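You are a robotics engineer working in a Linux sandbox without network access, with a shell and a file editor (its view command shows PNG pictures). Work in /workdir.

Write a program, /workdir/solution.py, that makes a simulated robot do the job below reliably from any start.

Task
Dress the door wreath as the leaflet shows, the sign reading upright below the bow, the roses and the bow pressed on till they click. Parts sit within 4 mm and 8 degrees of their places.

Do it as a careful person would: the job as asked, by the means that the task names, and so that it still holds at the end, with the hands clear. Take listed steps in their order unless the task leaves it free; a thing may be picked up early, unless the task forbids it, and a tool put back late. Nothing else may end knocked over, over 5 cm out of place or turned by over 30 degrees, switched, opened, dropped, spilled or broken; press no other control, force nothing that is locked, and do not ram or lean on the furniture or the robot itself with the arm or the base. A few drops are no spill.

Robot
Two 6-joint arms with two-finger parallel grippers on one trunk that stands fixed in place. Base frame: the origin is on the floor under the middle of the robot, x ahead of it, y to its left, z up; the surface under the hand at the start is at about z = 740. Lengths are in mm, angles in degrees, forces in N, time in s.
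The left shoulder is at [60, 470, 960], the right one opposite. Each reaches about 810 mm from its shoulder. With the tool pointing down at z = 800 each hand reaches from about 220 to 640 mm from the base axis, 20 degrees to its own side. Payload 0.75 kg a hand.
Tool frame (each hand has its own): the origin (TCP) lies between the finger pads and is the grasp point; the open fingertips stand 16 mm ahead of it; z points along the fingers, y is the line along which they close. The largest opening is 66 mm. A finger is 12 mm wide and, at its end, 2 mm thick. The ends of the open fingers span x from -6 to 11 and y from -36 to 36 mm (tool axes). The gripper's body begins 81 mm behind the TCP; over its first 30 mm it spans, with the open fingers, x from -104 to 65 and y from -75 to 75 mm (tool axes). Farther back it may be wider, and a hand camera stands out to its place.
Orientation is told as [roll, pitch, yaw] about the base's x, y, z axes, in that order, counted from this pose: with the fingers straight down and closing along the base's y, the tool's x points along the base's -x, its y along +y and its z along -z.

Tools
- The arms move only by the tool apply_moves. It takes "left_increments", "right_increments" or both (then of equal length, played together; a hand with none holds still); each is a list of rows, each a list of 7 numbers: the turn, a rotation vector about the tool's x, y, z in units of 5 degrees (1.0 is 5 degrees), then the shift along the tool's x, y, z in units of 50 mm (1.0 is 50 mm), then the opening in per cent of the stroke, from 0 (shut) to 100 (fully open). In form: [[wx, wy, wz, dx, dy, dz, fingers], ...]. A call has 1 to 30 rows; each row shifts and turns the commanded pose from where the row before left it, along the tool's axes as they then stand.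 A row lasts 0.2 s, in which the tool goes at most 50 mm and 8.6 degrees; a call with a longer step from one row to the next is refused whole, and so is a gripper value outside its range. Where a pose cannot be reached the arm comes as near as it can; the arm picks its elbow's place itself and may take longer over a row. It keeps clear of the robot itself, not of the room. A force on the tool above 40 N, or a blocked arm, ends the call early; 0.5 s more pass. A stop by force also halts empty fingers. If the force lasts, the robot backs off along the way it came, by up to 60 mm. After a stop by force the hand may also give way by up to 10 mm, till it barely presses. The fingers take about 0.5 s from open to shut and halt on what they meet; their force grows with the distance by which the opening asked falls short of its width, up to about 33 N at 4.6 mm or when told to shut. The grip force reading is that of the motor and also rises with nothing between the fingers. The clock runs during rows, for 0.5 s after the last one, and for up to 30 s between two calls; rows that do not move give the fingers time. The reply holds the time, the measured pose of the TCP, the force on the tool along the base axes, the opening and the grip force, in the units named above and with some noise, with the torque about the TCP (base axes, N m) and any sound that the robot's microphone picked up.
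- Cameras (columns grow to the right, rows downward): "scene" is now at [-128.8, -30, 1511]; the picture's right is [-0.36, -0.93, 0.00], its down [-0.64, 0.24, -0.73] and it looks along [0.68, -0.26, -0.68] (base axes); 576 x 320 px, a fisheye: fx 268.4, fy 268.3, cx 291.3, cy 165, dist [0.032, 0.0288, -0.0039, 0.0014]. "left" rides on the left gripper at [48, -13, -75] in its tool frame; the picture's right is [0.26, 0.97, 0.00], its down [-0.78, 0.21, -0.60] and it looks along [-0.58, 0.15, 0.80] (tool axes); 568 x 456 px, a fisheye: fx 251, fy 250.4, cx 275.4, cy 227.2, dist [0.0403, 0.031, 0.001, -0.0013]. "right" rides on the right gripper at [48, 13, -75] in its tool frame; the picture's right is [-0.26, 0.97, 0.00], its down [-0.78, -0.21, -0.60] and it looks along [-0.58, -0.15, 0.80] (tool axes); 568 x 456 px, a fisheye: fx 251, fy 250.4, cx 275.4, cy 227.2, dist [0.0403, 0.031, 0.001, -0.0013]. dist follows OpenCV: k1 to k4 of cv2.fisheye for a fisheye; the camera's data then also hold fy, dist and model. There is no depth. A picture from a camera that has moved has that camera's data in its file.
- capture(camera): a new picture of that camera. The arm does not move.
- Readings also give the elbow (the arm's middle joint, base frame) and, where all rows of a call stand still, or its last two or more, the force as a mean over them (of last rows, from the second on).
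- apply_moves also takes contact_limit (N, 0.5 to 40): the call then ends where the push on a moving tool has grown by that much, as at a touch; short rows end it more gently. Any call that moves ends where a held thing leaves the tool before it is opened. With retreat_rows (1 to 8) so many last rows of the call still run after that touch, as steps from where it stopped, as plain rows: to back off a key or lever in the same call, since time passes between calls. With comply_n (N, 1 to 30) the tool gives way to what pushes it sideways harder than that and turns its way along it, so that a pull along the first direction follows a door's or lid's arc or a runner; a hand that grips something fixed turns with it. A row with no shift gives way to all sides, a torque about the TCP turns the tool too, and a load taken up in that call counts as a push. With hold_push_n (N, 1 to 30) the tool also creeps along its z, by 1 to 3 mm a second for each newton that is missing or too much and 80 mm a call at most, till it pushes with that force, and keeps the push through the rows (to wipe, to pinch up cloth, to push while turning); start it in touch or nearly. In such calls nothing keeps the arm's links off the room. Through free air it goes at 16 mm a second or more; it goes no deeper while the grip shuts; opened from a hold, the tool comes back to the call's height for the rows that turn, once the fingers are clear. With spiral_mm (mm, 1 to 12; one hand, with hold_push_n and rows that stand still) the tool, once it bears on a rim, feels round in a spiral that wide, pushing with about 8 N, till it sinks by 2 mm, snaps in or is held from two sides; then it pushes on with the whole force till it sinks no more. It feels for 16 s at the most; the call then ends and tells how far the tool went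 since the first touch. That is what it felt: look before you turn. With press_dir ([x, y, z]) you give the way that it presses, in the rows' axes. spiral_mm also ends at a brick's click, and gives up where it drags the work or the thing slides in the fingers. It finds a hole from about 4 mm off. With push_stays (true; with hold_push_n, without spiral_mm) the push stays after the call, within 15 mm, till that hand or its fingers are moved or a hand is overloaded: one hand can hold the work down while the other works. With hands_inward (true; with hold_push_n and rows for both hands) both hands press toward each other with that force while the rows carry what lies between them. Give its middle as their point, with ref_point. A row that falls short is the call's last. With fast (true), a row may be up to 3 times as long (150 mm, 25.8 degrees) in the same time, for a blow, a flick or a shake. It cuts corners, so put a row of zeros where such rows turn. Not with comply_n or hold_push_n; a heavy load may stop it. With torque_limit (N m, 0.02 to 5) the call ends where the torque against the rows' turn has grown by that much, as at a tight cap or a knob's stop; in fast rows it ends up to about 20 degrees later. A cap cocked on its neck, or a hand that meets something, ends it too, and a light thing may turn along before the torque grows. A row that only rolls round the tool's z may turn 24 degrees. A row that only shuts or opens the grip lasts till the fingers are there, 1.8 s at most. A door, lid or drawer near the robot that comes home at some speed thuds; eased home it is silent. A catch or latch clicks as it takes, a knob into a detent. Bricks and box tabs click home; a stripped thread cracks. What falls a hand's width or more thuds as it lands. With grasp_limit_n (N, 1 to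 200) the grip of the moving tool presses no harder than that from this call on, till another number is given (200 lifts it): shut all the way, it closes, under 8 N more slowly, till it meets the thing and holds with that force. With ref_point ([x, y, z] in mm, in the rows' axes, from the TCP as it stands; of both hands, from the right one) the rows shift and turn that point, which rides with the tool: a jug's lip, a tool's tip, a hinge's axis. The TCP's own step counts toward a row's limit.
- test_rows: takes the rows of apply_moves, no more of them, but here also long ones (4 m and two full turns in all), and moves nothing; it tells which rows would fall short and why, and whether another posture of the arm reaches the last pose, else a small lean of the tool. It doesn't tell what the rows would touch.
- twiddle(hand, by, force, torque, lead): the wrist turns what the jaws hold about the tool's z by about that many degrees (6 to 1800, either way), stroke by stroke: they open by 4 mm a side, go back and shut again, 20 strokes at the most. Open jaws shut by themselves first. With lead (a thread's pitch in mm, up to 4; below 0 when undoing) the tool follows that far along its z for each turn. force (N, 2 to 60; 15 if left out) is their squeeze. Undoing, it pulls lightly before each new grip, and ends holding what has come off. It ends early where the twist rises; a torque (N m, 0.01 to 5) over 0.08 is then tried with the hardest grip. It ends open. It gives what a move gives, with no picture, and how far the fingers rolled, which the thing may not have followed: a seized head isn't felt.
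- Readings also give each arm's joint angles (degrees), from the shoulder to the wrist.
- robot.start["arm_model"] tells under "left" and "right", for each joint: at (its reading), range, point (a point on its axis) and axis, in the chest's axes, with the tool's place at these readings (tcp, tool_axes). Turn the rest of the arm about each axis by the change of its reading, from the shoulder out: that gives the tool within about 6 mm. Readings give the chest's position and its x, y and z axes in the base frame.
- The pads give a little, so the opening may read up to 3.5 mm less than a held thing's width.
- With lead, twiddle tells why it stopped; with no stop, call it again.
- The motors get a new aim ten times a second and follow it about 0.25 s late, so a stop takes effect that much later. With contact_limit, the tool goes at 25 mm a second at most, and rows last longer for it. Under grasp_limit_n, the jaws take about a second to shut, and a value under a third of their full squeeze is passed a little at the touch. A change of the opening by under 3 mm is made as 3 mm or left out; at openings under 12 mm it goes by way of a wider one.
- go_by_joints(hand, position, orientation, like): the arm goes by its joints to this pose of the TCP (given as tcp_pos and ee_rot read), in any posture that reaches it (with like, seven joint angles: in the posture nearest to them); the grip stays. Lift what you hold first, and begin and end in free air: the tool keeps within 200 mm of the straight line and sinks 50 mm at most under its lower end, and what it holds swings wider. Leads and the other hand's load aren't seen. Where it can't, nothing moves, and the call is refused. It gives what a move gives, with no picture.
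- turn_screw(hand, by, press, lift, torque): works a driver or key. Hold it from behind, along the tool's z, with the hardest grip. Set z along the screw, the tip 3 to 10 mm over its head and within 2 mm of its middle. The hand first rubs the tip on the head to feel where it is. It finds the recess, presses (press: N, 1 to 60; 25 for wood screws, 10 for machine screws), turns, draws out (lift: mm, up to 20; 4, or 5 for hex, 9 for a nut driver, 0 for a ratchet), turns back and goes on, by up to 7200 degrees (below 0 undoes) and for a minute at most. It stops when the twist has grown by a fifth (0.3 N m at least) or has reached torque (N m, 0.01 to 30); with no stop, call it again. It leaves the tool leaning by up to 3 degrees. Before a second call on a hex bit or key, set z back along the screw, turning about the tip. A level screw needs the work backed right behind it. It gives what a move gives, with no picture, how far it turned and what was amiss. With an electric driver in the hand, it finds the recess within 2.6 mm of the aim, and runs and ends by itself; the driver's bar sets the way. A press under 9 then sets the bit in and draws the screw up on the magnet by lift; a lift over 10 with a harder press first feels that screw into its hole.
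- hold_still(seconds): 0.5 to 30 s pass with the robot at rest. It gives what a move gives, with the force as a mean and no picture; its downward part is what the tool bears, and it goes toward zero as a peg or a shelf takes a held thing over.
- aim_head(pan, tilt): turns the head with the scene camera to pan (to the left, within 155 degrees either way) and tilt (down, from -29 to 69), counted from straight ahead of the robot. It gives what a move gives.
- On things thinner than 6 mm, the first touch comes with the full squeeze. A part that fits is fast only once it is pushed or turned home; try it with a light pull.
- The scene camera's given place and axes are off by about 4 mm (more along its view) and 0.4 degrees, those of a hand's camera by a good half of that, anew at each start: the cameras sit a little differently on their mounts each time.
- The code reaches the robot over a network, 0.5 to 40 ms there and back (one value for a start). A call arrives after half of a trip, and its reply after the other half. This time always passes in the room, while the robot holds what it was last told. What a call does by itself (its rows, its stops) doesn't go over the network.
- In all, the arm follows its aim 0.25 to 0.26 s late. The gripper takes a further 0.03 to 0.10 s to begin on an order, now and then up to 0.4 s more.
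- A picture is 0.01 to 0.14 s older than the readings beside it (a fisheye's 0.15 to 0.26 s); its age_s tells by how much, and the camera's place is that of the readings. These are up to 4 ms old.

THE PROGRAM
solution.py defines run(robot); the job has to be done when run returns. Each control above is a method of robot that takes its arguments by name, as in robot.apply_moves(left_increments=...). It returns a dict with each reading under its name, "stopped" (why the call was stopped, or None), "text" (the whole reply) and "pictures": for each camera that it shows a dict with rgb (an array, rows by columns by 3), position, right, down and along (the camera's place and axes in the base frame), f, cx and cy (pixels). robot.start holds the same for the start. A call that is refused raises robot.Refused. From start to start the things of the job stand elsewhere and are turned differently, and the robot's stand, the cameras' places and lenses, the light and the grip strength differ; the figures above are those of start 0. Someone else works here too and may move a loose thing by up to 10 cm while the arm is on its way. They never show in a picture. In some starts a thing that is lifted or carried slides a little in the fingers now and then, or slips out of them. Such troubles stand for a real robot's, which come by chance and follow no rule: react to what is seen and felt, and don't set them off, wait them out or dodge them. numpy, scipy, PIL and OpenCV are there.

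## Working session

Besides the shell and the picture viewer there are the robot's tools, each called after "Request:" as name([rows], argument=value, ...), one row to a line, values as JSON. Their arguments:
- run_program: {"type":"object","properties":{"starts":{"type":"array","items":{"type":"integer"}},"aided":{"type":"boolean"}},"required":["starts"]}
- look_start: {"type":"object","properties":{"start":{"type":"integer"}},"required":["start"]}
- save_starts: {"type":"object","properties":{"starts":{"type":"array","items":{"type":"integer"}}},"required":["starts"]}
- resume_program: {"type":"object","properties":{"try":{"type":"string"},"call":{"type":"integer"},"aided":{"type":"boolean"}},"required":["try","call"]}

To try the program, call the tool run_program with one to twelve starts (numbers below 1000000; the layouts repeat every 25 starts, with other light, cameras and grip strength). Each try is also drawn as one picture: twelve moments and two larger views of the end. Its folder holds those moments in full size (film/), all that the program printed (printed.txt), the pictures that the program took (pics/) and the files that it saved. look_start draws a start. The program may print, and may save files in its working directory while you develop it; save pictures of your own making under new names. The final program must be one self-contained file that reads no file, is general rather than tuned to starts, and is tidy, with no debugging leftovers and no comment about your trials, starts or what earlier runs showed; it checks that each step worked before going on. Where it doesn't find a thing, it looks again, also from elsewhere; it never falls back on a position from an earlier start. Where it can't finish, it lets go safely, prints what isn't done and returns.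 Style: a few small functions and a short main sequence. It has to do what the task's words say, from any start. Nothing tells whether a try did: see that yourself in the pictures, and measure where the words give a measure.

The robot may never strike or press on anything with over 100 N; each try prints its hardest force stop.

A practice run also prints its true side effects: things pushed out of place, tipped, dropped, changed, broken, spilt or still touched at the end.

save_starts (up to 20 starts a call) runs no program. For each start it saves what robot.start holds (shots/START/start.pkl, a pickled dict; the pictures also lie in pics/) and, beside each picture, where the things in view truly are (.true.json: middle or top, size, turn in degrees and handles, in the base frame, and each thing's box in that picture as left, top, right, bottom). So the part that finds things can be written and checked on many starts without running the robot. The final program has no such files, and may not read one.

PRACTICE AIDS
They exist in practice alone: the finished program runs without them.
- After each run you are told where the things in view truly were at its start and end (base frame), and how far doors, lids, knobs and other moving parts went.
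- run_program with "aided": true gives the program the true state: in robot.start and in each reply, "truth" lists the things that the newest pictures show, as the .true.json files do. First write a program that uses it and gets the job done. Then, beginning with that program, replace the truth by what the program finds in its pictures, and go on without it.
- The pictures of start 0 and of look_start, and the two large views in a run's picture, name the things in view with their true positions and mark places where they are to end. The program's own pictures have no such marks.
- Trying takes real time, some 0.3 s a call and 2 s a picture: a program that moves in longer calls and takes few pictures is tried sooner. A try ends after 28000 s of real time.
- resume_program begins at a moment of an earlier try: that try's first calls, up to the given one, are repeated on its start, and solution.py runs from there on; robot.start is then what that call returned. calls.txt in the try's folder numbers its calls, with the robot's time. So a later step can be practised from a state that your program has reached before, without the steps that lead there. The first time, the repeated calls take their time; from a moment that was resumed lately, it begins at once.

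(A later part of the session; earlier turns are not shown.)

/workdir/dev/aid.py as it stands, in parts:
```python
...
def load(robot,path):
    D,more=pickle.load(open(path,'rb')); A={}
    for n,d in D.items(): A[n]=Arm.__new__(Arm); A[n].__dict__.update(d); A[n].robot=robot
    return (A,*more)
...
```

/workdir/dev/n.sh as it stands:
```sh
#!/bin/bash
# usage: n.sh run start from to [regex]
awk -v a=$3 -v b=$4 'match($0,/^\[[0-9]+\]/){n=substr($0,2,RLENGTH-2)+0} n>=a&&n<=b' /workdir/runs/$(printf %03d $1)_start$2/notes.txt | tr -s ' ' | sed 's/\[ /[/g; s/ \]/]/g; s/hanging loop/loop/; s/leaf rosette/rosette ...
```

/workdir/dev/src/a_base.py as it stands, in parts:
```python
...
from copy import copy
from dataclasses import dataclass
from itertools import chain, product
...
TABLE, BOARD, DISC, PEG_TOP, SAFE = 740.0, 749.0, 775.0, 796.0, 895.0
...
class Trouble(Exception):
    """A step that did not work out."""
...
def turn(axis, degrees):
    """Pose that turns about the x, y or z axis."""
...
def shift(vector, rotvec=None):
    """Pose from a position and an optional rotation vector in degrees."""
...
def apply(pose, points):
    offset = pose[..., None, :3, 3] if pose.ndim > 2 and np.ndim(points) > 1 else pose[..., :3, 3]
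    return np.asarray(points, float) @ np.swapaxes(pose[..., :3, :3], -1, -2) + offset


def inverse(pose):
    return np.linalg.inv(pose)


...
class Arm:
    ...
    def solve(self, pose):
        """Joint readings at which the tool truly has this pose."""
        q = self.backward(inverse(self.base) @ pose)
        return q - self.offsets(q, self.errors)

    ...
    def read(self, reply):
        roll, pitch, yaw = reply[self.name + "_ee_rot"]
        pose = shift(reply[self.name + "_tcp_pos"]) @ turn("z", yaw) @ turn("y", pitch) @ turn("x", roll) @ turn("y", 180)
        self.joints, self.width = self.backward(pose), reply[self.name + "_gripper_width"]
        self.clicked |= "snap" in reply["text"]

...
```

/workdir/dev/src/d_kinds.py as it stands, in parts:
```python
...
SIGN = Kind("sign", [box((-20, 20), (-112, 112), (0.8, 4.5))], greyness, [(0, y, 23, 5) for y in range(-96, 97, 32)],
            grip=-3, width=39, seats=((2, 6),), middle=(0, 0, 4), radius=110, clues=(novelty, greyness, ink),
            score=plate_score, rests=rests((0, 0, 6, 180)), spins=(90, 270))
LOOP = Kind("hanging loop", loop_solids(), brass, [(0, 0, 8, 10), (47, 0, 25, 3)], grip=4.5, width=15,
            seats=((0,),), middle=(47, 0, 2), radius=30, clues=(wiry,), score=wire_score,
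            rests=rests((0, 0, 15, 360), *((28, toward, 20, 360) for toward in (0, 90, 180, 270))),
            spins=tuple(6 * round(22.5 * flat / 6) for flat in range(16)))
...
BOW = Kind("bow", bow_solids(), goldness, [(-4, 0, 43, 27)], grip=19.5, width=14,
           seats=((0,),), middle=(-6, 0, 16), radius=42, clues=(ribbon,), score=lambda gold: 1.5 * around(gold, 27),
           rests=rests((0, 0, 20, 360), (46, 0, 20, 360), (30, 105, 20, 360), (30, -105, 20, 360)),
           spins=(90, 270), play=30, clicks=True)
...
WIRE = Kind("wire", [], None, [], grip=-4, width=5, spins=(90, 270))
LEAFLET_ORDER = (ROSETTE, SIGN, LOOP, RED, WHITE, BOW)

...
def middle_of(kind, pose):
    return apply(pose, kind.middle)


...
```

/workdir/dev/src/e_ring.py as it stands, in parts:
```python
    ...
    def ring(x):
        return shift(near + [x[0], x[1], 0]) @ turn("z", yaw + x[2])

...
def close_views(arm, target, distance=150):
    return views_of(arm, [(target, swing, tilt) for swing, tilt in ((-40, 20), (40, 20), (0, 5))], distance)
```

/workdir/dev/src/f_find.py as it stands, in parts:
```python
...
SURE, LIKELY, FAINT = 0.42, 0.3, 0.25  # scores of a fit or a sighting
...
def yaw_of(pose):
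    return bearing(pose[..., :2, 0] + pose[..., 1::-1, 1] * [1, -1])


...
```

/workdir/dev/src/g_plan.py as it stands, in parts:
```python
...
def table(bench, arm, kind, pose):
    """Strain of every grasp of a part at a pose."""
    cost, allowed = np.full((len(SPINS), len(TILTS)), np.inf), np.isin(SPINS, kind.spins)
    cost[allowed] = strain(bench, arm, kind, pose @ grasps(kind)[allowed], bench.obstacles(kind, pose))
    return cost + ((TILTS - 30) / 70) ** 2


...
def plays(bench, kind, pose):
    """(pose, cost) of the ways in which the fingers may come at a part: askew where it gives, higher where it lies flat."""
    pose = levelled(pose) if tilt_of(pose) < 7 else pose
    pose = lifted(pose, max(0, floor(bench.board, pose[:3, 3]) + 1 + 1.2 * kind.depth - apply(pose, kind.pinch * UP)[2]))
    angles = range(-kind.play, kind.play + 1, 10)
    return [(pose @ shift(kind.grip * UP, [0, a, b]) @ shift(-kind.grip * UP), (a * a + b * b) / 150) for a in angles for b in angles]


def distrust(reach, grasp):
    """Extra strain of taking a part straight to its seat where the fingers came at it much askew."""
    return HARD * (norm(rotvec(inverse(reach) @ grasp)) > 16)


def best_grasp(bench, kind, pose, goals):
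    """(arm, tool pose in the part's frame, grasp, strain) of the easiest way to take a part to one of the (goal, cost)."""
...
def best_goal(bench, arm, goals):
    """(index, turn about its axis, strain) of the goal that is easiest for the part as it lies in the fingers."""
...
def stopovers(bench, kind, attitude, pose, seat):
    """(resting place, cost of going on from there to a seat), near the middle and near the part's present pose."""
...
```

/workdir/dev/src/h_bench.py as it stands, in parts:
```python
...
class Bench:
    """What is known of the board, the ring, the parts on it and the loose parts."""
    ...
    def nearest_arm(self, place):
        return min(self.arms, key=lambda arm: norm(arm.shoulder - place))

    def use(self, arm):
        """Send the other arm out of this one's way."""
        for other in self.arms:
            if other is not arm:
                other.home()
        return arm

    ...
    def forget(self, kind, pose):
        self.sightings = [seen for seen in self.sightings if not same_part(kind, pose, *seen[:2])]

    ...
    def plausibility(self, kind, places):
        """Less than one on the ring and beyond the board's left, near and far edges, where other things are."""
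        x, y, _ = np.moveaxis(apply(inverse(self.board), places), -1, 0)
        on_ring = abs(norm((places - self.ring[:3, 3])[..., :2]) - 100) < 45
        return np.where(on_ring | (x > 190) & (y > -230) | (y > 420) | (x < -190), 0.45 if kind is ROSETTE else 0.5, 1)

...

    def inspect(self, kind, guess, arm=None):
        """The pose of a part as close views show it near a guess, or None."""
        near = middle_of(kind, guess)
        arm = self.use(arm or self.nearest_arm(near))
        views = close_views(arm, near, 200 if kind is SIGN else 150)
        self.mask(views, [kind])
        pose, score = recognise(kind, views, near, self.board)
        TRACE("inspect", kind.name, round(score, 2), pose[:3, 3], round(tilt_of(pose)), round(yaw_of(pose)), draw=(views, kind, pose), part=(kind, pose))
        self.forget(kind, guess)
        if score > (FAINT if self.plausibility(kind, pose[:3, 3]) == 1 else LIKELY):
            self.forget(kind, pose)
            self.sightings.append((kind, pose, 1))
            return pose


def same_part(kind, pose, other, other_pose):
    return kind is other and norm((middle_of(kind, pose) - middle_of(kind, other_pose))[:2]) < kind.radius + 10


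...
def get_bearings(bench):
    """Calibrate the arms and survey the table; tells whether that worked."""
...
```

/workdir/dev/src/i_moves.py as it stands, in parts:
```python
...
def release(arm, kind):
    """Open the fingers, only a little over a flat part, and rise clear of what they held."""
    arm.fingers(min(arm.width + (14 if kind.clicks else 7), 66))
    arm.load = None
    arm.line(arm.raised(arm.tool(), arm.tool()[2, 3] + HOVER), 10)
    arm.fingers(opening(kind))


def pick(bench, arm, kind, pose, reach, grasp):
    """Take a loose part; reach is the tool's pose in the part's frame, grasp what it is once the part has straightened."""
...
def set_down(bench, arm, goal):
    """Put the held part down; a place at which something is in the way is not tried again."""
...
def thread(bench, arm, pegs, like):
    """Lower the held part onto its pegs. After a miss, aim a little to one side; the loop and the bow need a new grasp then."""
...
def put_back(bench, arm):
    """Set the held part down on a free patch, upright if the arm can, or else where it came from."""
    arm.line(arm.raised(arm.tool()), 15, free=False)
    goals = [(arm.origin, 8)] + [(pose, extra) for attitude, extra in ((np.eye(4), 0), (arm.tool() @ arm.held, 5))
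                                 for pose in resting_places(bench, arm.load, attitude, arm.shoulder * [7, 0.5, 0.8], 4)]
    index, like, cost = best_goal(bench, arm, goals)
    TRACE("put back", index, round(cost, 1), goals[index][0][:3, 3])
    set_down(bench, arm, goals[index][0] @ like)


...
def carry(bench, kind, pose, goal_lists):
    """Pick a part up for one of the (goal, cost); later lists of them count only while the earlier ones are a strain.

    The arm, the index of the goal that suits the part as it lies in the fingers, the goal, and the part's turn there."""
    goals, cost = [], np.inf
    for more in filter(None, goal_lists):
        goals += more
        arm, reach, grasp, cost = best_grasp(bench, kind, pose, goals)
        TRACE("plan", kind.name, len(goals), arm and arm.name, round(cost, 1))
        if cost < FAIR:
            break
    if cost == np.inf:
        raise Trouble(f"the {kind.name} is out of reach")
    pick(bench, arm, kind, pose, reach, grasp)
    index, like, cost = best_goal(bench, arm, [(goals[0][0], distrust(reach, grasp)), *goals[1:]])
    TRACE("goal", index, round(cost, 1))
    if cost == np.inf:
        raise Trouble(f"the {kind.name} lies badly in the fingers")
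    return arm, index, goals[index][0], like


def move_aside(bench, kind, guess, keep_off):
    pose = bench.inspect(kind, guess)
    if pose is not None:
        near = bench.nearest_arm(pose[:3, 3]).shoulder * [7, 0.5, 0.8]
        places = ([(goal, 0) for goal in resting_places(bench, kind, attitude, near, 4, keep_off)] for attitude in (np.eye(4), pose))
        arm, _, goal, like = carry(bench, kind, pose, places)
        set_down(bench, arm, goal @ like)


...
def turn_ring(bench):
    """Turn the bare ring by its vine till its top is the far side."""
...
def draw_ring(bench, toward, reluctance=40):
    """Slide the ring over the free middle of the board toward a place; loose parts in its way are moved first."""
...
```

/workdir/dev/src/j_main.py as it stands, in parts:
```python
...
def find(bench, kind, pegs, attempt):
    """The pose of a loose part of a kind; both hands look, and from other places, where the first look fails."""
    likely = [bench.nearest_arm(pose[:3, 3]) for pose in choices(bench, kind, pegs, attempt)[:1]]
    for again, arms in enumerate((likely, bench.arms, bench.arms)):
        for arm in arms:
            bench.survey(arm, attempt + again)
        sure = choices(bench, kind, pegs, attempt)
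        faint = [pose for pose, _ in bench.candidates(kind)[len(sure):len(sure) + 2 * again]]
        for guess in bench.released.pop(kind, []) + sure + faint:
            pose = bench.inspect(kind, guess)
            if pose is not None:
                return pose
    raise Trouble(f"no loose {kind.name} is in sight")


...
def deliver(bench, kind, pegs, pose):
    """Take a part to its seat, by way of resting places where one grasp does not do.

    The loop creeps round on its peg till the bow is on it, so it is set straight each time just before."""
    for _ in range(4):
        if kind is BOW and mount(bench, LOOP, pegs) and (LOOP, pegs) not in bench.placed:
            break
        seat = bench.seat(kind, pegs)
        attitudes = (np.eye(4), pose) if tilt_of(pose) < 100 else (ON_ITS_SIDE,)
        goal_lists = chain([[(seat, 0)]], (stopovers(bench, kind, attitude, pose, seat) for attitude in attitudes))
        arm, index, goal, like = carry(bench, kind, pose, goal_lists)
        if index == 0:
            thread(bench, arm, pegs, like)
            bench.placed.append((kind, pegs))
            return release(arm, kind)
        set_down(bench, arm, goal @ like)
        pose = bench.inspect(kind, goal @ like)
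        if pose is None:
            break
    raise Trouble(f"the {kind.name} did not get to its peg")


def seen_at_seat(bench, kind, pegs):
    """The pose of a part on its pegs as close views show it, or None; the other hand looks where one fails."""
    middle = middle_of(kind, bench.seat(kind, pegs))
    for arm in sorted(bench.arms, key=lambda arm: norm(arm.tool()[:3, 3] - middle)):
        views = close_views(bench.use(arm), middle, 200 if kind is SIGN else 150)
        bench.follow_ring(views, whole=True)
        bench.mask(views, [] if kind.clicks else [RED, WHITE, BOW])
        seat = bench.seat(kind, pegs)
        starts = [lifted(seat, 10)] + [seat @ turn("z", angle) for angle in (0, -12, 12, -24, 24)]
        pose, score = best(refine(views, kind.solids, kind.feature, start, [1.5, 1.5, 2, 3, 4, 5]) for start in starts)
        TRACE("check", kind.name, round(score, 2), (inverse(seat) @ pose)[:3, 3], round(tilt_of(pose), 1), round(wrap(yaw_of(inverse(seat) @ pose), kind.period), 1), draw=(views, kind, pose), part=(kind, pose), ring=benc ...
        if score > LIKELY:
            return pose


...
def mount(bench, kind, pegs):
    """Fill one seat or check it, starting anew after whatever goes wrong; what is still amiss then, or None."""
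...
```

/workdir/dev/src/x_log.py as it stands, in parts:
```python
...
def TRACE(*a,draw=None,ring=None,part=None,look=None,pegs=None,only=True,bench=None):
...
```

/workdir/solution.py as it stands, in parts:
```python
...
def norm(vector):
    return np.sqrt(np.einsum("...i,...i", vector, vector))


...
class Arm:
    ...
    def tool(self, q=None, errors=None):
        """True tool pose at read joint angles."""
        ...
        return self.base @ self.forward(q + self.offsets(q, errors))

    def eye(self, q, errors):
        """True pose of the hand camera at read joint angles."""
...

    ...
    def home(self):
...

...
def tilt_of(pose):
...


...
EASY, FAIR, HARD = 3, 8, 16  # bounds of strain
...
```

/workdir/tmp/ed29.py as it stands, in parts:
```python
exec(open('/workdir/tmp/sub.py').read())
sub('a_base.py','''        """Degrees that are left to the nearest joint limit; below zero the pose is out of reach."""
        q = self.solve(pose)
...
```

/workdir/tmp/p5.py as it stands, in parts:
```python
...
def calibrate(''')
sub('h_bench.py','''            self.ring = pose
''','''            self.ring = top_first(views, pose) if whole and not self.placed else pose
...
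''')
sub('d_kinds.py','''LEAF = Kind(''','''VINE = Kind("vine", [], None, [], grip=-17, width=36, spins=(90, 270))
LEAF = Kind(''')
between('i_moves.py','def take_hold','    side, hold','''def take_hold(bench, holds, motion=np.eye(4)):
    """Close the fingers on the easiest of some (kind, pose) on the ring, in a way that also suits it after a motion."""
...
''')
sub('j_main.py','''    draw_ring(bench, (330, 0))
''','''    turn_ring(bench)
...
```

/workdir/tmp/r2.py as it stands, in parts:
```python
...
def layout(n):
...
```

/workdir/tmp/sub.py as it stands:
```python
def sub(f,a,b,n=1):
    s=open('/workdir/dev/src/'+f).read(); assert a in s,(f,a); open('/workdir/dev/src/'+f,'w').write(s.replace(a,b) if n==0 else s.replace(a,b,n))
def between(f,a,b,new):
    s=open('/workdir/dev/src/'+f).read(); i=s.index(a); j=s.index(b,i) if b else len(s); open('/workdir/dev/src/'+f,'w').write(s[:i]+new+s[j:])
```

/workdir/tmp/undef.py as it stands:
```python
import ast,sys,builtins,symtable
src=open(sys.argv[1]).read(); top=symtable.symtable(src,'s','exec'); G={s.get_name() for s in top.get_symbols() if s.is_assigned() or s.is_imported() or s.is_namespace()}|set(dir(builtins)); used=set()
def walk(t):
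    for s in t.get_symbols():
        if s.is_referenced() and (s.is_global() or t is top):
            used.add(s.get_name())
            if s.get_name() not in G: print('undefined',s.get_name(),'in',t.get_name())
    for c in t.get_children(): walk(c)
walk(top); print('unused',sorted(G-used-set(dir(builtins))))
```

View /workdir/runs/034_start22/pics/000_scene.png

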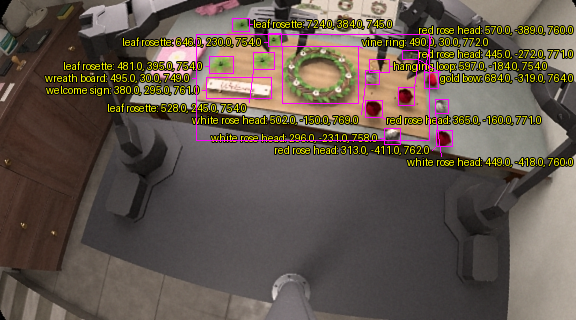

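```bash
cd /workdir; cat > tmp/v1.py <<'E'
exec(open('/workdir/tmp/r2.py').read().split("if __name__")[0])
P=pickle.load(open('tmp/bows.pkl','rb'))
for n,p in P.items():
    print(n); print(p); b=layout(n); print('board',b.board[:3,3],yaw_of(b.board),'ring',b.ring[:3,3])
    print([(k.name[:3],q[:2,3].round()) for k,q,_ in b.sightings])
E
timeout 100 python3 -u tmp/v1.py
```

```text
1
[[  -0.92   -0.37   -0.08  667.22]
 [   0.36   -0.78   -0.52 -378.76]
 [   0.14   -0.51    0.85  748.6 ]
 [   0.      0.      0.      1.  ]]
board [534.  27. 749.] 0.0 ring [562.  23. 775.]
[('lea', array([692., 372.])), ('lea', array([654., 242.])), ('lea', array([539., 362.])), ('lea', array([539., 242.])), ('sig', array([419., 292.])), ('han', array([ 620., -173.])), ('red', array([373.,  -3.])), ('red', array([ 490., -248.])), ('red', array([ 438., -428.])), ('red', array([ 567., -266.])), ('whi', array([ 370., -236.])), ('whi', array([ 553., -152.])), ('whi', array([ 487., -333.])), ('bow', array([ 663., -382.]))]
22
[[   0.65    0.19    0.74  687.86]
 [  -0.12    0.98   -0.15 -316.14]
 [  -0.75    0.01    0.66  746.35]
 [   0.      0.      0.      1.  ]]
board [495.  30. 749.] 0.0 ring [490.  30. 775.]
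[('lea', array([727., 387.])), ('lea', array([642., 229.])), ('lea', array([485., 396.])), ('lea', array([524., 245.])), ('sig', array([380., 295.])), ('han', array([ 616., -209.])), ('red', array([ 365., -160.])), ('red', array([ 445., -272.])), ('red', array([ 313., -411.])), ('red', array([ 570., -389.])), ('whi', array([ 296., -231.])), ('whi', array([ 502., -150.])), ('whi', array([ 449., -418.])), ('bow', array([ 696., -321.]))]
24
[[  -0.1     0.99   -0.07  640.02]
 [  -0.7    -0.12   -0.7  -376.26]
 [  -0.71   -0.02    0.71  743.01]
 [   0.      0.      0.      1.  ]]
board [495.  30. 749.] 0.0 ring [490.  30. 775.]
[('lea', array([679., 326.])), ('lea', array([613., 216.])), ('lea', array([500., 365.])), ('lea', array([500., 245.])), ('sig', array([380., 295.])), ('han', array([ 580., -170.])), ('red', array([ 365., -160.])), ('red', array([ 417., -263.])), ('red', array([ 315., -434.])), ('red', array([ 443., -423.])), ('whi', array([320., -91.])), ('whi', array([ 511., -170.])), ('whi', array([ 490., -325.])), ('bow', array([ 640., -388.]))]
```

```bash
cd /workdir; cp -r dev/src old/src_034; cat > tmp/ed.py <<'E'
exec(open('/workdir/tmp/sub.py').read())
# 1 inspect threshold
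sub('h_bench.py','''    def inspect(self, kind, guess, arm=None):
        """The pose of a part as close views show it near a guess, or None."""
        near = middle_of(kind, guess)
        arm = self.use(arm or self.nearest_arm(near))
        views = close_views(arm, near, 200 if kind is SIGN else 150)
''','''    def inspect(self, kind, guess, least=FAINT):
        """The pose of a part as close views show it near a guess, or None where it fits no better than the least score."""
        near = middle_of(kind, guess)
        views = close_views(self.use(self.nearest_arm(near)), near, 200 if kind is SIGN else 150)
''')
sub('h_bench.py',"if score > (FAINT if self.plausibility(kind, pose[:3, 3]) == 1 else LIKELY):","if score > max(least, LIKELY * (self.plausibility(kind, pose[:3, 3]) < 1)):")
sub('j_main.py','''both hands look, and from other places, where the first look fails."""''','''where a look fails, both hands look from other places and less will do."""''')
sub('j_main.py',"pose = bench.inspect(kind, guess)\n            if pose is not None:\n                return pose\n    raise","pose = bench.inspect(kind, guess, max(0.36 - 0.03 * (attempt + again), FAINT))\n            if pose is not None:\n                return pose\n    raise")
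# 3 fall back on stopovers
between('i_moves.py','    goals, cost = [], np.inf\n','def move_aside','''    goals, cost, goal_lists = [], np.inf, filter(None, goal_lists)
    for more in goal_lists:
        goals += more
        arm, reach, grasp, cost = best_grasp(bench, kind, pose, goals)
        TRACE("plan", kind.name, len(goals), arm and arm.name, round(cost, 1))
        if cost < FAIR:
            break
    if cost == np.inf:
        raise Trouble(f"the {kind.name} is out of reach")
    pick(bench, arm, kind, pose, reach, grasp)
    goals[0] = goals[0][0], goals[0][1] + distrust(reach, grasp)
    for more in chain([[]], goal_lists):
        goals += more
        index, like, cost = best_goal(bench, arm, goals)
        TRACE("goal", index, round(cost, 1))
        if cost < 1.5 * FAIR:
            break
    if cost == np.inf:
        raise Trouble(f"the {kind.name} lies badly in the fingers")
    return arm, index, goals[index][0], like


def fetch_bow(bench, pose, seat):
    """Take a tipped bow by a lobe and lay it where a hand can get at its knot; its pose there."""
    places, arm = stopovers(bench, BOW, pose, pose, seat), bench.nearest_arm(pose[:3, 3])
    bench.forget(BOW, pose)
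    lobe, frame = min(LOBES.items(), key=lambda item: table(bench, arm, item[0], pose @ item[1]).min())
    arm, index, goal, _ = carry(bench, lobe, pose @ frame, [[(place @ frame, cost) for place, cost in places]])
    set_down(bench, arm, goal)
    return places[index][0]


''')
sub('a_base.py','from dataclasses import dataclass','from dataclasses import dataclass, replace')
sub('d_kinds.py','''LEAFLET_ORDER = ''','''LOBES = {replace(BOW, solids=[apply(inverse(frame), solid) for solid in BOW.solids], middle=apply(inverse(frame), BOW.middle),
                 grip=-5, depth=5, width=15, play=0): frame  # the bow as held by a lobe, and that lobe's frame
         for frame in (shift([0, 29 * side, 18.3]) @ turn("x", -90 * side) @ turn("z", 90) for side in (-1, 1))}
LEAFLET_ORDER = ''')
between('j_main.py','        seat = bench.seat(kind, pegs)\n        attitudes','        if pose is None:\n            break\n    raise Trouble(f"the {kind.name} did not get','''        seat = bench.seat(kind, pegs)
        if kind is BOW and best_grasp(bench, kind, pose, [(pose, -FAIR)])[-1] == np.inf:
            goal = fetch_bow(bench, pose, seat)
        else:
            pass
''')
E
python3 - <<'E'
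import re
s=open('/workdir/tmp/ed.py').read()
s=s[:s.index("between('j_main.py','        seat = bench.seat(kind, pegs)\\n        attitudes'")]
open('/workdir/tmp/ed.py','w').write(s)
E
python3 tmp/ed.py; cat > tmp/v2.py <<'E'
exec(open('/workdir/tmp/r2.py').read().split("if __name__")[0])
P=pickle.load(open('tmp/bows.pkl','rb'))
for n,pose in P.items():
    b=layout(n); b.sightings=[]; b.ring=shift([b.board[0,3]-72,b.board[1,3]-40,DISC]); b.placed=[(k,p) for k in LEAFLET_ORDER for p in k.seats if k is not BOW]
    seat=b.seat(BOW,(0,)); arm=b.nearest_arm(pose[:3,3]); t0=time.time()
    print(n,'knot',min(table(b,arm,BOW,aim).min()+e for aim,e in plays(b,BOW,pose)),[round(table(b,arm,l,pose@f).min(),1) for l,f in LOBES.items()],round(time.time()-t0,1))
    places=stopovers(b,BOW,pose,pose,seat); print(len(places),sorted(round(c,1) for _,c in places)[:10])
    for l,f in LOBES.items():
        a,reach,grasp,cost=best_grasp(b,l,pose@f,[(p@f,c) for p,c in places])
        if a:
            a.load,a.held=l,inverse(grasp); i,_,c=best_goal(b,a,[(p@f,c) for p,c in places]); T=pose@f@reach
            print('  ',a.name,round(cost,1),'q',a.solve(T).round(),'z',T[:3,2],'in bow',(inverse(pose)@T)[:3,2],'goal',places[i][0][:3,3],round(yaw_of(places[i][0])),places[i][1],round(time.time()-t0,1))
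E
timeout 280 python3 -u tmp/v2.py
```

```text
1 knot 2.1642941705480894 [np.float64(inf), np.float64(inf)] 0.5
72 [np.float64(8.1), np.float64(8.1), np.float64(8.2), np.float64(8.2), np.float64(8.2), np.float64(8.3), np.float64(8.3), np.float64(8.3), np.float64(8.4), np.float64(8.4)]
22 knot 16.226528487269032 [np.float64(3.9), np.float64(4.2)] 0.3
72 [np.float64(5.9), np.float64(6.0), np.float64(6.1), np.float64(6.5), np.float64(7.1), np.float64(7.2), np.float64(8.1), np.float64(8.8), np.float64(9.0), np.float64(9.7)]
   right 12.6 q [ 16.  53.  73. -48.  23. 157.] z [ 0.65 -0.12 -0.75] in bow [ 1. -0. -0.] goal [ 408.48 -276.29  754.71] -71 6.093496990923429 2.6
   right 12.9 q [ 22.  60.  59. -42.  32. -26.] z [ 0.65 -0.12 -0.75] in bow [1. 0. 0.] goal [ 408.48 -276.29  754.71] -71 6.093496990923429 3.5
24 knot 1.849980397400457 [np.float64(6.4), np.float64(inf)] 0.3
72 [np.float64(5.3), np.float64(5.4), np.float64(5.7), np.float64(6.0), np.float64(6.1), np.float64(6.1), np.float64(6.6), np.float64(7.0), np.float64(7.5), np.float64(7.7)]
   right 14.9 q [  25.   64.   53.  -46.   79. -139.] z [ 0.16 -0.71 -0.69] in bow [ 0.97  0.26 -0.  ] goal [ 602.97 -322.58  753.65] -68 5.43394724025798 2.5
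```

```bash
cd /workdir; cat > tmp/ed.py <<'E'
exec(open('/workdir/tmp/sub.py').read())
between('i_moves.py','def fetch_bow','def move_aside','''def within_grasp(bench, pose):
    """The bow's pose; where it is tipped so that no hand gets at its knot, it is first moved by one of its lobes."""
    arm = bench.nearest_arm(pose[:3, 3])
    costs = {kind: min(table(bench, arm, kind, aim).min() + extra for aim, extra in plays(bench, kind, pose @ frame)) + FAIR * (kind is not BOW)
             for kind, frame in {BOW: np.eye(4), **LOBES}.items()}
    lobe = min(costs, key=costs.get)
    TRACE("within grasp", list(costs.values()))
    if lobe is BOW:
        return pose
    places = stopovers(bench, BOW, pose, pose, bench.seat(BOW, *BOW.seats))
    arm, index, goal, _ = carry(bench, lobe, pose @ LOBES[lobe], [[(place @ LOBES[lobe], cost) for place, cost in places]])
    set_down(bench, arm, goal)
    return bench.inspect(BOW, places[index][0])


''')
sub('d_kinds.py',"grip=-5, depth=5, width=15, play=0)","bulk=[(0, 0, 43, -58)], grip=-5, depth=5, width=15, play=0)")
sub('h_bench.py',"return kind is other and norm((middle_of(kind, pose) - middle_of(kind, other_pose))[:2])","return kind.name == other.name and norm((middle_of(kind, pose) - middle_of(other, other_pose))[:2])")
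sub('i_moves.py',"in ((np.eye(4), 0), (arm.tool() @ arm.held, 5))","in ((LOBES.get(arm.load, np.eye(4)), 0), (arm.tool() @ arm.held, 5))")
between('j_main.py','    for _ in range(4):\n        if kind is BOW and mount','def seen_at_seat','''    for _ in range(4):
        pose = within_grasp(bench, pose) if kind is BOW and pose is not None else pose
        if pose is None or kind is BOW and mount(bench, LOOP, pegs) and (LOOP, pegs) not in bench.placed:
            break
        seat = bench.seat(kind, pegs)
        attitudes = (np.eye(4), pose) if tilt_of(pose) < 100 else (ON_ITS_SIDE,)
        goal_lists = chain([[(seat, 0)]], (stopovers(bench, kind, attitude, pose, seat) for attitude in attitudes))
        arm, index, goal, like = carry(bench, kind, pose, goal_lists)
        if index == 0:
            thread(bench, arm, pegs, like)
            bench.placed.append((kind, pegs))
            return release(arm, kind)
        set_down(bench, arm, goal @ like)
        pose = bench.inspect(kind, goal @ like)
    raise Trouble(f"the {kind.name} did not get to its peg")


''')
E
python3 tmp/ed.py; cat > dev/e17.py <<'E'


def main(robot):
    bench = Bench(robot)
    TRACE("bench", bench=bench)
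    get_bearings(bench)
    turn_ring(bench)
    draw_ring(bench, (330, 0))
    for kind in (LOOP, BOW, LOOP):
        print(kind.name, mount(bench, kind, (0,)))
    for arm in bench.arms:
        arm.home()
E
dev/mk.sh dev/e17.py; python3 tmp/undef.py solution.py
```

```text
unused ['replace']
```

Request:
run_program(starts=[22,1,24,16], aided=true)

```text
start 22: the program ran to its end; ended at 2430 s after 1633 calls; force stops 0; side effects: none; picture: runs/035_start22/film.png
truly, at the start (base frame, mm): vine ring middle [490.0, 30.0, 772.0], turned -90.0 degrees; leaf rosette middle [724.0, 384.0, 745.0], turned -134.0 degrees; leaf rosette middle [646.0, 230.0, 754.0], turned 14.0 degrees; leaf rosette middle [481.0, 395.0, 754.0], turned -168.0 degrees; leaf rosette middle [528.0, 245.0, 754.0], turned -3.0 degrees; welcome sign middle [380.0, 295.0, 761.0], turned -90.0 degrees; hanging loop middle [597.0, -184.0, 754.0], turned 37.0 degrees; red rose head middle [365.0, -160.0, 771.0], turned -90.0 degrees; red rose head middle [445.0, -272.0, 771.0], turned 129.0 degrees; red rose head middle [313.0, -411.0, 762.0], turned 18.0 degrees; red rose head middle [570.0, -389.0, 760.0], turned -57.0 degrees; white rose head middle [296.0, -231.0, 758.0], turned 83.0 degrees; white rose head middle [502.0, -150.0, 769.0], turned -150.0 degrees; white rose head middle [449.0, -418.0, 760.0], turned -78.0 degrees; gold bow middle [684.0, -319.0, 764.0], turned -102.0 degrees; wreath board middle [495.0, 30.0, 749.0], turned -90.0 degrees
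truly, at the end (base frame, mm): vine ring middle [433.0, -2.0, 772.0], turned -93.0 degrees; leaf rosette middle [724.0, 384.0, 745.0], turned -134.0 degrees; leaf rosette middle [646.0, 230.0, 754.0], turned 14.0 degrees; leaf rosette middle [481.0, 395.0, 754.0], turned -168.0 degrees; leaf rosette middle [528.0, 245.0, 754.0], turned -3.0 degrees; welcome sign middle [380.0, 295.0, 761.0], turned -90.0 degrees; hanging loop middle [564.0, -7.0, 777.0], turned -92.0 degrees; red rose head middle [359.0, -162.0, 772.0], turned -89.0 degrees; red rose head middle [445.0, -272.0, 771.0], turned 129.0 degrees; red rose head middle [313.0, -411.0, 762.0], turned 18.0 degrees; red rose head middle [570.0, -389.0, 760.0], turned -56.0 degrees; white rose head middle [296.0, -231.0, 758.0], turned 83.0 degrees; white rose head middle [502.0, -150.0, 769.0], turned -150.0 degrees; white rose head middle [449.0, -418.0, 760.0], turned -78.0 degrees; gold bow middle [398.0, -125.0, 773.0], turned 175.0 degrees; folded pink t-shirt middle [495.0, 575.0, 771.0], turned -89.0 degrees
hanging loop None
475 the fingers did not close on the bow as they should
624 the right arm stopped short: something is in the way
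845 the fingers did not close on the hanging loop as they should
871 the bow is no longer where it was
998 the bow is no longer where it was
1055 the bow is no longer where it was
1160 the fingers did not close on the bow as they should
1402 the bow is no longer where it was
1614 the bow is no longer where it was
bow the bow is no longer where it was
hanging loop None

start 1: the program ran to its end; ended at 1292 s after 890 calls; force stops 0; side effects: none; picture: runs/035_start1/film.png
truly, at the start (base frame, mm): vine ring middle [562.0, 23.0, 772.0], turned 4.0 degrees; leaf rosette middle [688.0, 370.0, 754.0], turned -157.0 degrees; leaf rosette middle [656.0, 238.0, 754.0], turned -65.0 degrees; leaf rosette middle [542.0, 359.0, 754.0], turned -40.0 degrees; leaf rosette middle [543.0, 241.0, 754.0], turned -15.0 degrees; welcome sign middle [419.0, 292.0, 761.0], turned -90.0 degrees; hanging loop middle [652.0, -173.0, 754.0], turned -90.0 degrees; red rose head middle [373.0, -3.0, 771.0], turned 155.0 degrees; red rose head middle [490.0, -248.0, 771.0], turned -90.0 degrees; red rose head middle [438.0, -428.0, 762.0], turned 168.0 degrees; red rose head middle [567.0, -266.0, 771.0], turned 92.0 degrees; white rose head middle [370.0, -236.0, 769.0], turned 0.0 degrees; white rose head middle [553.0, -152.0, 769.0], turned -96.0 degrees; white rose head middle [487.0, -333.0, 769.0], turned -90.0 degrees; gold bow middle [674.0, -387.0, 758.0], turned 64.0 degrees; wreath board middle [534.0, 27.0, 749.0], turned -90.0 degrees
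truly, at the end (base frame, mm): vine ring middle [463.0, -30.0, 772.0], turned -88.0 degrees; leaf rosette middle [688.0, 370.0, 754.0], turned -157.0 degrees; leaf rosette middle [656.0, 238.0, 754.0], turned -65.0 degrees; leaf rosette middle [542.0, 359.0, 754.0], turned -40.0 degrees; leaf rosette middle [543.0, 241.0, 754.0], turned -15.0 degrees; welcome sign middle [419.0, 292.0, 761.0], turned -90.0 degrees; hanging loop middle [595.0, -26.0, 779.0], turned -87.0 degrees; red rose head middle [593.0, 304.0, 771.0], turned -146.0 degrees; red rose head middle [490.0, -248.0, 771.0], turned -90.0 degrees; red rose head middle [438.0, -428.0, 762.0], turned 168.0 degrees; red rose head middle [567.0, -266.0, 771.0], turned 92.0 degrees; white rose head middle [370.0, -236.0, 769.0], turned 0.0 degrees; white rose head middle [553.0, -152.0, 769.0], turned -96.0 degrees; white rose head middle [487.0, -333.0, 769.0], turned -90.0 degrees; gold bow middle [550.0, -27.0, 800.0], turned -92.0 degrees; folded pink t-shirt middle [545.0, 575.0, 771.0], turned -89.0 degrees
hanging loop None
468 the fingers did not close on the bow as they should
534 the fingers did not close on the bow as they should
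652 the fingers did not close on the bow as they should
717 the fingers did not close on the bow as they should
bow None
hanging loop None

start 24: the program ran to its end; ended at 787 s after 586 calls; force stops 0; side effects: none; picture: runs/035_start24/film.png
truly, at the start (base frame, mm): vine ring middle [490.0, 30.0, 772.0], turned -90.0 degrees; leaf rosette middle [676.0, 329.0, 754.0], turned 127.0 degrees; leaf rosette middle [613.0, 212.0, 754.0], turned -96.0 degrees; leaf rosette middle [503.0, 362.0, 754.0], turned -40.0 degrees; leaf rosette middle [504.0, 244.0, 754.0], turned -15.0 degrees; welcome sign middle [380.0, 295.0, 761.0], turned -90.0 degrees; hanging loop middle [612.0, -170.0, 754.0], turned -90.0 degrees; red rose head middle [365.0, -160.0, 771.0], turned -90.0 degrees; red rose head middle [417.0, -263.0, 771.0], turned -90.0 degrees; red rose head middle [315.0, -434.0, 762.0], turned -137.0 degrees; red rose head middle [443.0, -423.0, 762.0], turned -76.0 degrees; white rose head middle [320.0, -91.0, 769.0], turned 168.0 degrees; white rose head middle [511.0, -170.0, 769.0], turned 151.0 degrees; white rose head middle [490.0, -325.0, 769.0], turned 161.0 degrees; gold bow middle [641.0, -376.0, 764.0], turned 173.0 degrees; wreath board middle [495.0, 30.0, 749.0], turned -90.0 degrees
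truly, at the end (base frame, mm): vine ring middle [433.0, -1.0, 772.0], turned -69.0 degrees; leaf rosette middle [676.0, 329.0, 754.0], turned 127.0 degrees; leaf rosette middle [613.0, 212.0, 754.0], turned -96.0 degrees; leaf rosette middle [503.0, 362.0, 754.0], turned -40.0 degrees; leaf rosette middle [504.0, 244.0, 754.0], turned -15.0 degrees; welcome sign middle [380.0, 295.0, 761.0], turned -90.0 degrees; hanging loop middle [555.0, 49.0, 779.0], turned -64.0 degrees; red rose head middle [365.0, -160.0, 771.0], turned -90.0 degrees; red rose head middle [417.0, -263.0, 771.0], turned -90.0 degrees; red rose head middle [315.0, -434.0, 762.0], turned -137.0 degrees; red rose head middle [443.0, -423.0, 762.0], turned -76.0 degrees; white rose head middle [320.0, -91.0, 769.0], turned 168.0 degrees; white rose head middle [511.0, -170.0, 769.0], turned 151.0 degrees; white rose head middle [490.0, -325.0, 769.0], turned 161.0 degrees; gold bow middle [514.0, 32.0, 800.0], turned -75.0 degrees; folded pink t-shirt middle [495.0, 575.0, 771.0], turned -89.0 degrees
hanging loop None
300 the right arm stopped short: stopped in row 3 (right hand): the held thing left the tool; the commanded pose is now the measured one
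564 the bow does not lie as it should
bow the bow does not lie as it should
hanging loop None

start 16: the program ran to its end; ended at 2996 s after 2072 calls; force stops 0; side effects: none; picture: runs/035_start16/film.png
truly, at the start (base frame, mm): vine ring middle [440.0, 130.0, 772.0], turned -90.0 degrees; leaf rosette middle [730.0, 396.0, 745.0], turned 110.0 degrees; leaf rosette middle [596.0, 350.0, 754.0], turned -61.0 degrees; leaf rosette middle [451.0, 477.0, 754.0], turned 63.0 degrees; leaf rosette middle [454.0, 344.0, 754.0], turned -15.0 degrees; welcome sign middle [330.0, 395.0, 761.0], turned -90.0 degrees; hanging loop middle [554.0, -62.0, 754.0], turned 48.0 degrees; red rose head middle [322.0, -39.0, 771.0], turned 107.0 degrees; red rose head middle [400.0, -145.0, 771.0], turned -90.0 degrees; red rose head middle [301.0, -329.0, 762.0], turned 106.0 degrees; red rose head middle [479.0, -342.0, 762.0], turned -3.0 degrees; white rose head middle [315.0, -145.0, 769.0], turned -90.0 degrees; white rose head middle [456.0, -38.0, 769.0], turned 105.0 degrees; white rose head middle [388.0, -221.0, 769.0], turned -85.0 degrees; gold bow middle [592.0, -201.0, 763.0], turned -100.0 degrees; wreath board middle [445.0, 130.0, 749.0], turned -90.0 degrees
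truly, at the end (base frame, mm): vine ring middle [373.0, 113.0, 772.0], turned -89.0 degrees; leaf rosette middle [730.0, 396.0, 745.0], turned 110.0 degrees; leaf rosette middle [596.0, 350.0, 754.0], turned -61.0 degrees; leaf rosette middle [451.0, 477.0, 754.0], turned 63.0 degrees; leaf rosette middle [454.0, 344.0, 754.0], turned -15.0 degrees; welcome sign middle [330.0, 395.0, 761.0], turned -90.0 degrees; hanging loop middle [504.0, 116.0, 777.0], turned -88.0 degrees; red rose head middle [322.0, -39.0, 771.0], turned 107.0 degrees; red rose head middle [400.0, -145.0, 771.0], turned -90.0 degrees; red rose head middle [301.0, -329.0, 762.0], turned 106.0 degrees; red rose head middle [479.0, -342.0, 762.0], turned -3.0 degrees; white rose head middle [315.0, -145.0, 769.0], turned -90.0 degrees; white rose head middle [456.0, -38.0, 769.0], turned 105.0 degrees; white rose head middle [388.0, -221.0, 769.0], turned -85.0 degrees; gold bow middle [551.0, -73.0, 763.0], turned -120.0 degrees; folded pink t-shirt middle [445.0, 675.0, 771.0], turned -89.0 degrees
hanging loop None
406 the bow is no longer where it was
654 the bow did not get to its peg
905 the bow did not get to its peg
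1158 the bow did not get to its peg
1411 the bow did not get to its peg
1635 the right arm stopped short: stopped in row 6 (right hand): the held thing left the tool; the commanded pose is now the measured one
1785 the bow lies badly in the fingers
2055 the bow did not get to its peg
bow the bow did not get to its peg
hanging loop None
```

```bash
cd /workdir; W=190 dev/n.sh 035 16 200 1200 | head -120
```

```text
[200] last look rosette 0.54 [-0.2 0.3 1.2] parterr [-11.4 7.5 -0.4] T 0 yaw 1 #11
[203] grab rosette 14.0 [0.2 0.8 0.2] [16.1 30.8 104.6 4.3 45.6 -16.7]
[206] in_hand rosette 0.51 [0.5 -0.6 0.1] [-0.2 -0 -0.4] #12
[206] goal 0 1.1
[210] in_hand rosette 0.5 [0.5 -0.6 0] [-0.1 -0.1 -0.5] #13
[210] ring 0.58 [368.7 118.4 775.4] 2.6 [0.3 -1.1 1.1] ringerr [-5.3 5.4] 0.6 #14
[213] in_hand rosette 0.5 [0.5 -0.6 0.1] [-0.1 -0.1 -0.5] #15
[213] ring 0.6 [368.7 118.2 775.7] 2.6 [-0 -0.1 0.3] ringerr [-5.3 5.2] 0.6 #16
[216] hover [0.6 -0.2 25.7] [58 38 79 4 65 23] TRUE [0.2 -0.6 25] tilt 0 yaw -1
[217] sink 0.58
[218] slide [-0.8 0.3 0.5]
[218] slide [-0.8 0.3 0.5]
[218] slide [-0.8 0.3 0.5]
[233] ring 0.5 [368.2 118.2 775.4] 2.6 [-0.5 0 -0.3] ringerr [-5.8 5.2] 1.6 #17
[233] check rosette 0.46 [-0.3 -0.4 -0.3] 1.1 0.4 ringerr [-5.8 5.2] 1.6 parterr [-4.5 3.8 0.2] T 0 yaw 1 #19
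[233] reach rosette (7,) left [1.3086276650765156, 0.9178523588677581]
[252] ring 0.59 [368 119.2 774.5] 2.8 [-0.2 0.9 -0.9] ringerr [-6 6.2] 1.8 #20
[252] note left [('lea', 584, 363, 0.87), ('lea', 434, 480, 0.84), ('sig', 314, 399, 0.87)]
[266] inspect rosette 0.47 [582.1 364.7 746.2] 1 -114 parterr [-11.8 11 -2.8] T 0 yaw 1 #23
[266] plan rosette 1 left 2.8
[273] last look rosette 0.06 [1 0.2 0.3] parterr [40.1 -14.8 -2.5] T 0 yaw 4 #24
[273] TROUBLE the rosette is no longer where it was
[280] reach rosette (7,) left [1.6784056074269713, 1.2708651082150952]
[298] ring 0.61 [367.8 119.2 774.6] 2.8 [-0.2 0 0.1] ringerr [-6.2 6.2] 1.8 #25
[298] note left [('lea', 530, 390, 0.85), ('lea', 434, 480, 0.84), ('sig', 314, 402, 0.7), ('whi', 626, 57, 0.47)]
[312] inspect rosette 0.49 [434.8 480.4 747] 0 -134 parterr [-14.3 7.1 -2] T 0 yaw 1 #28
[312] plan rosette 1 left 2.8
[319] last look rosette 0.55 [-0.5 -0.3 1] parterr [-14.8 6.9 -1.1] T 0 yaw 1 #29
[322] grab rosette 14.2 [-1.6 0.3 -0.8] [-0.9 26.5 113.8 -0.8 37 36.6]
[325] in_hand rosette 0.49 [-0.1 -0.5 0.3] [0.4 -0.1 1.1] #30
[325] goal 0 1.5
[329] in_hand rosette 0.48 [0 -0.5 0.1] [0.2 -0.1 1.1] #31
[329] ring 0.63 [368.1 119.5 774.7] 2.6 [0.3 0.3 0.1] ringerr [-5.9 6.5] 1.6 #32
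[332] in_hand rosette 0.47 [0.1 -0.5 0.2] [0.5 -0 1.1] #33
[332] ring 0.67 [368 119.6 774.6] 2.5 [-0 0.1 -0.1] ringerr [-6 6.6] 1.5 #34
[339] hover [-0.1 -0.1 26.2] [46 51 55 4 71 2] TRUE [0 0.7 24] tilt 1 yaw 0
[340] sink 1.01
[341] slide [0.2 -1 1.2]
[341] slide [0.2 -1 1.2]
[341] slide [0.2 -1 1.2]
[361] ring 0.51 [368.7 118.4 775.1] 2.3 [0.7 -1.2 0.5] ringerr [-6.3 6.4] 1.3 #35
[361] check rosette 0.44 [-0.4 -0.2 -0.1] 0.5 -0.8 ringerr [-6.3 6.4] 1.3 parterr [-4.2 7.1 -0.4] T 0 yaw 0 #38
[361] reach rosette (3,) left [2.2729245503033395, 0.9950222824874129]
[380] ring 0.55 [368.4 118.4 774.5] 2.4 [-0.3 -0 -0.5] ringerr [-6.6 6.4] 1.4 #39
[380] note left [('lea', 530, 390, 0.85), ('sig', 314, 399, 0.87)]
[394] inspect rosette 0.47 [530.9 389.2 746.7] 1 -116 parterr [-12.2 9.5 -2.3] T 0 yaw 1 #42
[394] plan rosette 1 left 2.1
[401] last look rosette 0.52 [-0.7 0 1.1] parterr [-12.9 9.5 -1.2] T 0 yaw 1 #43
[406] grab rosette 14.4 [0 0.3 0.4] [8.9 42.9 80.8 4.2 57.4 0.6]
[409] in_hand rosette 0.51 [0.7 -0.3 0.4] [-0.4 -0.1 -0.3] #44
[409] goal 0 0.8
[413] in_hand rosette 0.47 [0.7 -0.4 0.4] [-0.6 0 -0.1] #45
[413] ring 0.48 [368.2 117.7 775.5] 2.3 [-0.2 -0.6 1] ringerr [-6.8 5.7] 1.3 #46
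[416] in_hand rosette 0.46 [0.7 -0.4 0.5] [-0.4 0 -0.1] #47
[416] ring 0.53 [368.1 118.2 776] 2.4 [-0.1 0.4 0.4] ringerr [-6.9 6.2] 1.4 #48
[418] hover [0.1 0.5 25] [48 19 112 4 50 13] TRUE [-1.1 0.7 25] tilt 1 yaw 0
[419] sink -0.93
[420] slide [0.9 0.5 -0.4]
[420] slide [0.9 0.5 -0.4]
[420] slide [0.9 0.5 -0.4]
[435] ring 0.48 [368.3 118.3 775.8] 2.2 [0.2 0.1 -0.2] ringerr [-5.7 5.3] 1.2 #49
[435] check rosette 0.44 [0.1 -0 -0.2] 0.8 0.2 ringerr [-5.7 5.3] 1.2 parterr [-7.9 4 0.5] T 0 yaw 0 #51
[455] ring 0.49 [368.7 118.8 773.9] 2.1 [0.4 0.5 -1.9] ringerr [-5.3 5.8] 1.1 #52
[455] note right [('red', 398, -138, 0.98), ('red', 479, -336, 0.96), ('red', 323, -33, 0.96), ('red', 299, -327, 0.95), ('bow', 596, -186, 0.98), ('whi', 317, -138, 0.89), ('whi', 389, -213
[474] ring 0.52 [368.1 118.8 774.4] 2.3 [-0.6 0 0.5] ringerr [-5.9 5.8] 1.3 #53
[474] note left [('lea', 320, 135, 0.43), ('sig', 314, 402, 0.7)]
[483] inspect rosette 0.15 [301.2 123.9 729.3] 46 -28 parterr [-1.7 -58.3 -45.7] T 0 yaw -30 #55
[498] inspect rosette 0.35 [718.4 406.2 736] 0 -15 parterr [-13 14.1 -4] T 0 yaw 1 #58
[498] plan rosette 1 left 8.2
[498] plan rosette 19 left 8.2
[498] plan rosette 37 left 8.2
[505] last look rosette 0.35 [-0.6 -0.3 -0.1] parterr [-13.6 13.9 -4.1] T 0 yaw 1 #59
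[508] grab rosette 14.0 [1.4 -0.4 1.6] [7.1 58.6 60.7 -14 22.8 23.7]
[511] in_hand rosette 0.4 [-0.4 -0.5 -0.7] [-1 0.2 -1] #60
[511] goal 0 1.8
[515] in_hand rosette 0.41 [-0.4 -0.5 -0.7] [-0.7 0.3 -1.1] #61
[515] ring 0.54 [368.9 118.1 774.7] 2.3 [0.9 -0.8 0.3] ringerr [-5.1 5.1] 1.3 #62
[518] in_hand rosette 0.43 [-0.4 -0.5 -0.7] [-0.7 0.2 -1.1] #63
[518] ring 0.53 [368.7 118.3 774.6] 2.2 [-0.2 0.2 -0.1] ringerr [-5.3 5.3] 1.2 #64
[521] hover [-0.3 -0.6 25.2] [19 42 81 46 76 -125] TRUE [-0.5 -1.8 26] tilt 1 yaw 1
[522] sink 0.1
[523] slide [1 1.5 0.1]
[523] slide [1 1.5 0.1]
[523] slide [1 1.5 0.1]
[543] ring 0.48 [368.6 118.6 774.4] 1.9 [-0.1 0.4 -0.2] ringerr [-6.4 5.6] 0.9 #65
[543] check rosette 0.44 [0 0 0.1] 0.5 0.8 ringerr [-6.4 5.6] 0.9 parterr [-7 6.6 -0.8] T 0 yaw 1 #68
[543] reach sign (2, 6) left [1.604703154706915, 0.3343006121432332]
[562] ring 0.48 [368.7 118.9 774.1] 2.2 [0.1 0.3 -0.2] ringerr [-6.3 5.9] 1.2 #69
[562] note left [('sig', 314, 399, 0.87)]
[576] inspect sign 0.66 [317.5 399.8 759.9] 2 1 parterr [-12.5 4.8 0.9] T 0 yaw 1 #72
[576] plan sign 1 left 1.5
[583] last look sign 0.75 [0.6 1.3 -0.2] parterr [-11.9 6.1 0.7] T 0 yaw 1 #73
[586] grab sign 39.2 [-0.7 -0 -0.6] [17.8 15.2 135.3 -5.3 31.6 -63.5]
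[589] in_hand sign 0.74 [0.3 -0.8 1.1] [-0.3 0.2 -0.1] #74
[589] goal 0 0.2
[593] in_hand sign 0.75 [0.5 -0.8 0.9] [-0.4 0.3 -0.1] #75
[593] ring 0.44 [369.4 118.7 774.9] 2.0 [0.6 -0.2 0.8] ringerr [-5.6 5.7] 1.0 #76
[596] in_hand sign 0.77 [0.7 -0.8 1] [-0.4 0.3 -0.1] #77
[596] ring 0.47 [369.4 118.8 775.1] 1.9 [0 0 0.2] ringerr [-5.6 5.8] 0.9 #78
[603] hover [-0.1 -0.7 25.8] [49 37 83 -0 64 -37] TRUE [0 -2 24] tilt 1 yaw 0
[604] sink 0.63
[604] slide [-0.4 -0.4 12.1]
[605] >> [] stopped in row 3 (left hand): it sank and bears again, or is held from two sides; the commanded pose is now the measured one
[605] slide [3.7 1.9 0]
[605] slide [3.7 1.9 0]
[625] ring 0.5 [372.4 119.7 775.2] 1.6 [3.1 0.9 0.1] ringerr [-5.6 5.7] 0.6 #79
[625] check sign 0.71 [0 -0.6 1.5] 1.0 0.2 ringerr [-5.6 5.7] 0.6 parterr [-6.5 6.1 1.7] T 0 yaw 1 #82
[625] reach loop (0,) right [3.4376167485874456, 1.269276780860204]
[644] ring 0.55 [372.5 120.3 774] 1.5 [0.1 0.6 -1.2] ringerr [-5.5 6.3] 0.5 #83
[644] note right [('red', 398, -138, 0.98), ('red', 476, -336, 0.97), ('red', 320, -33, 0.96), ('red', 299, -327, 0.95), ('bow', 593, -201, 0.91), ('whi', 311, -141, 0.88), ('whi', 392, -213
[658] inspect loop 0.56 [574.6 -73.9 748.7] 1 141 parterr [-2.8 9.1 0.7] T 1 yaw 3 #86
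[658] plan loop 1 None inf
[658] plan loop 73 right 12.9
[658] plan loop 145 right 10.7
[665] last look loop 0.51 [-0.6 -0.7 1] parterr [-3.4 8.4 1.7] T 1 yaw 2 #87
[673] grab loop 14.6 [0.4 -0.3 0.4] [35.8 57.6 55.8 6.5 42 -24]
[676] in_hand loop 0.66 [-0.1 -0.3 0.2] [0.6 1.1 2] #88
[676] goal 134 8.4
[681] in_hand loop 0.61 [-0.1 -0.2 -0.1] [1.4 0.9 2.2] #89
[703] inspect loop 0.48 [383.1 -97 748.5] 3 22 parterr [-4.5 5.2 0.5] T 1 yaw 1 #92
```

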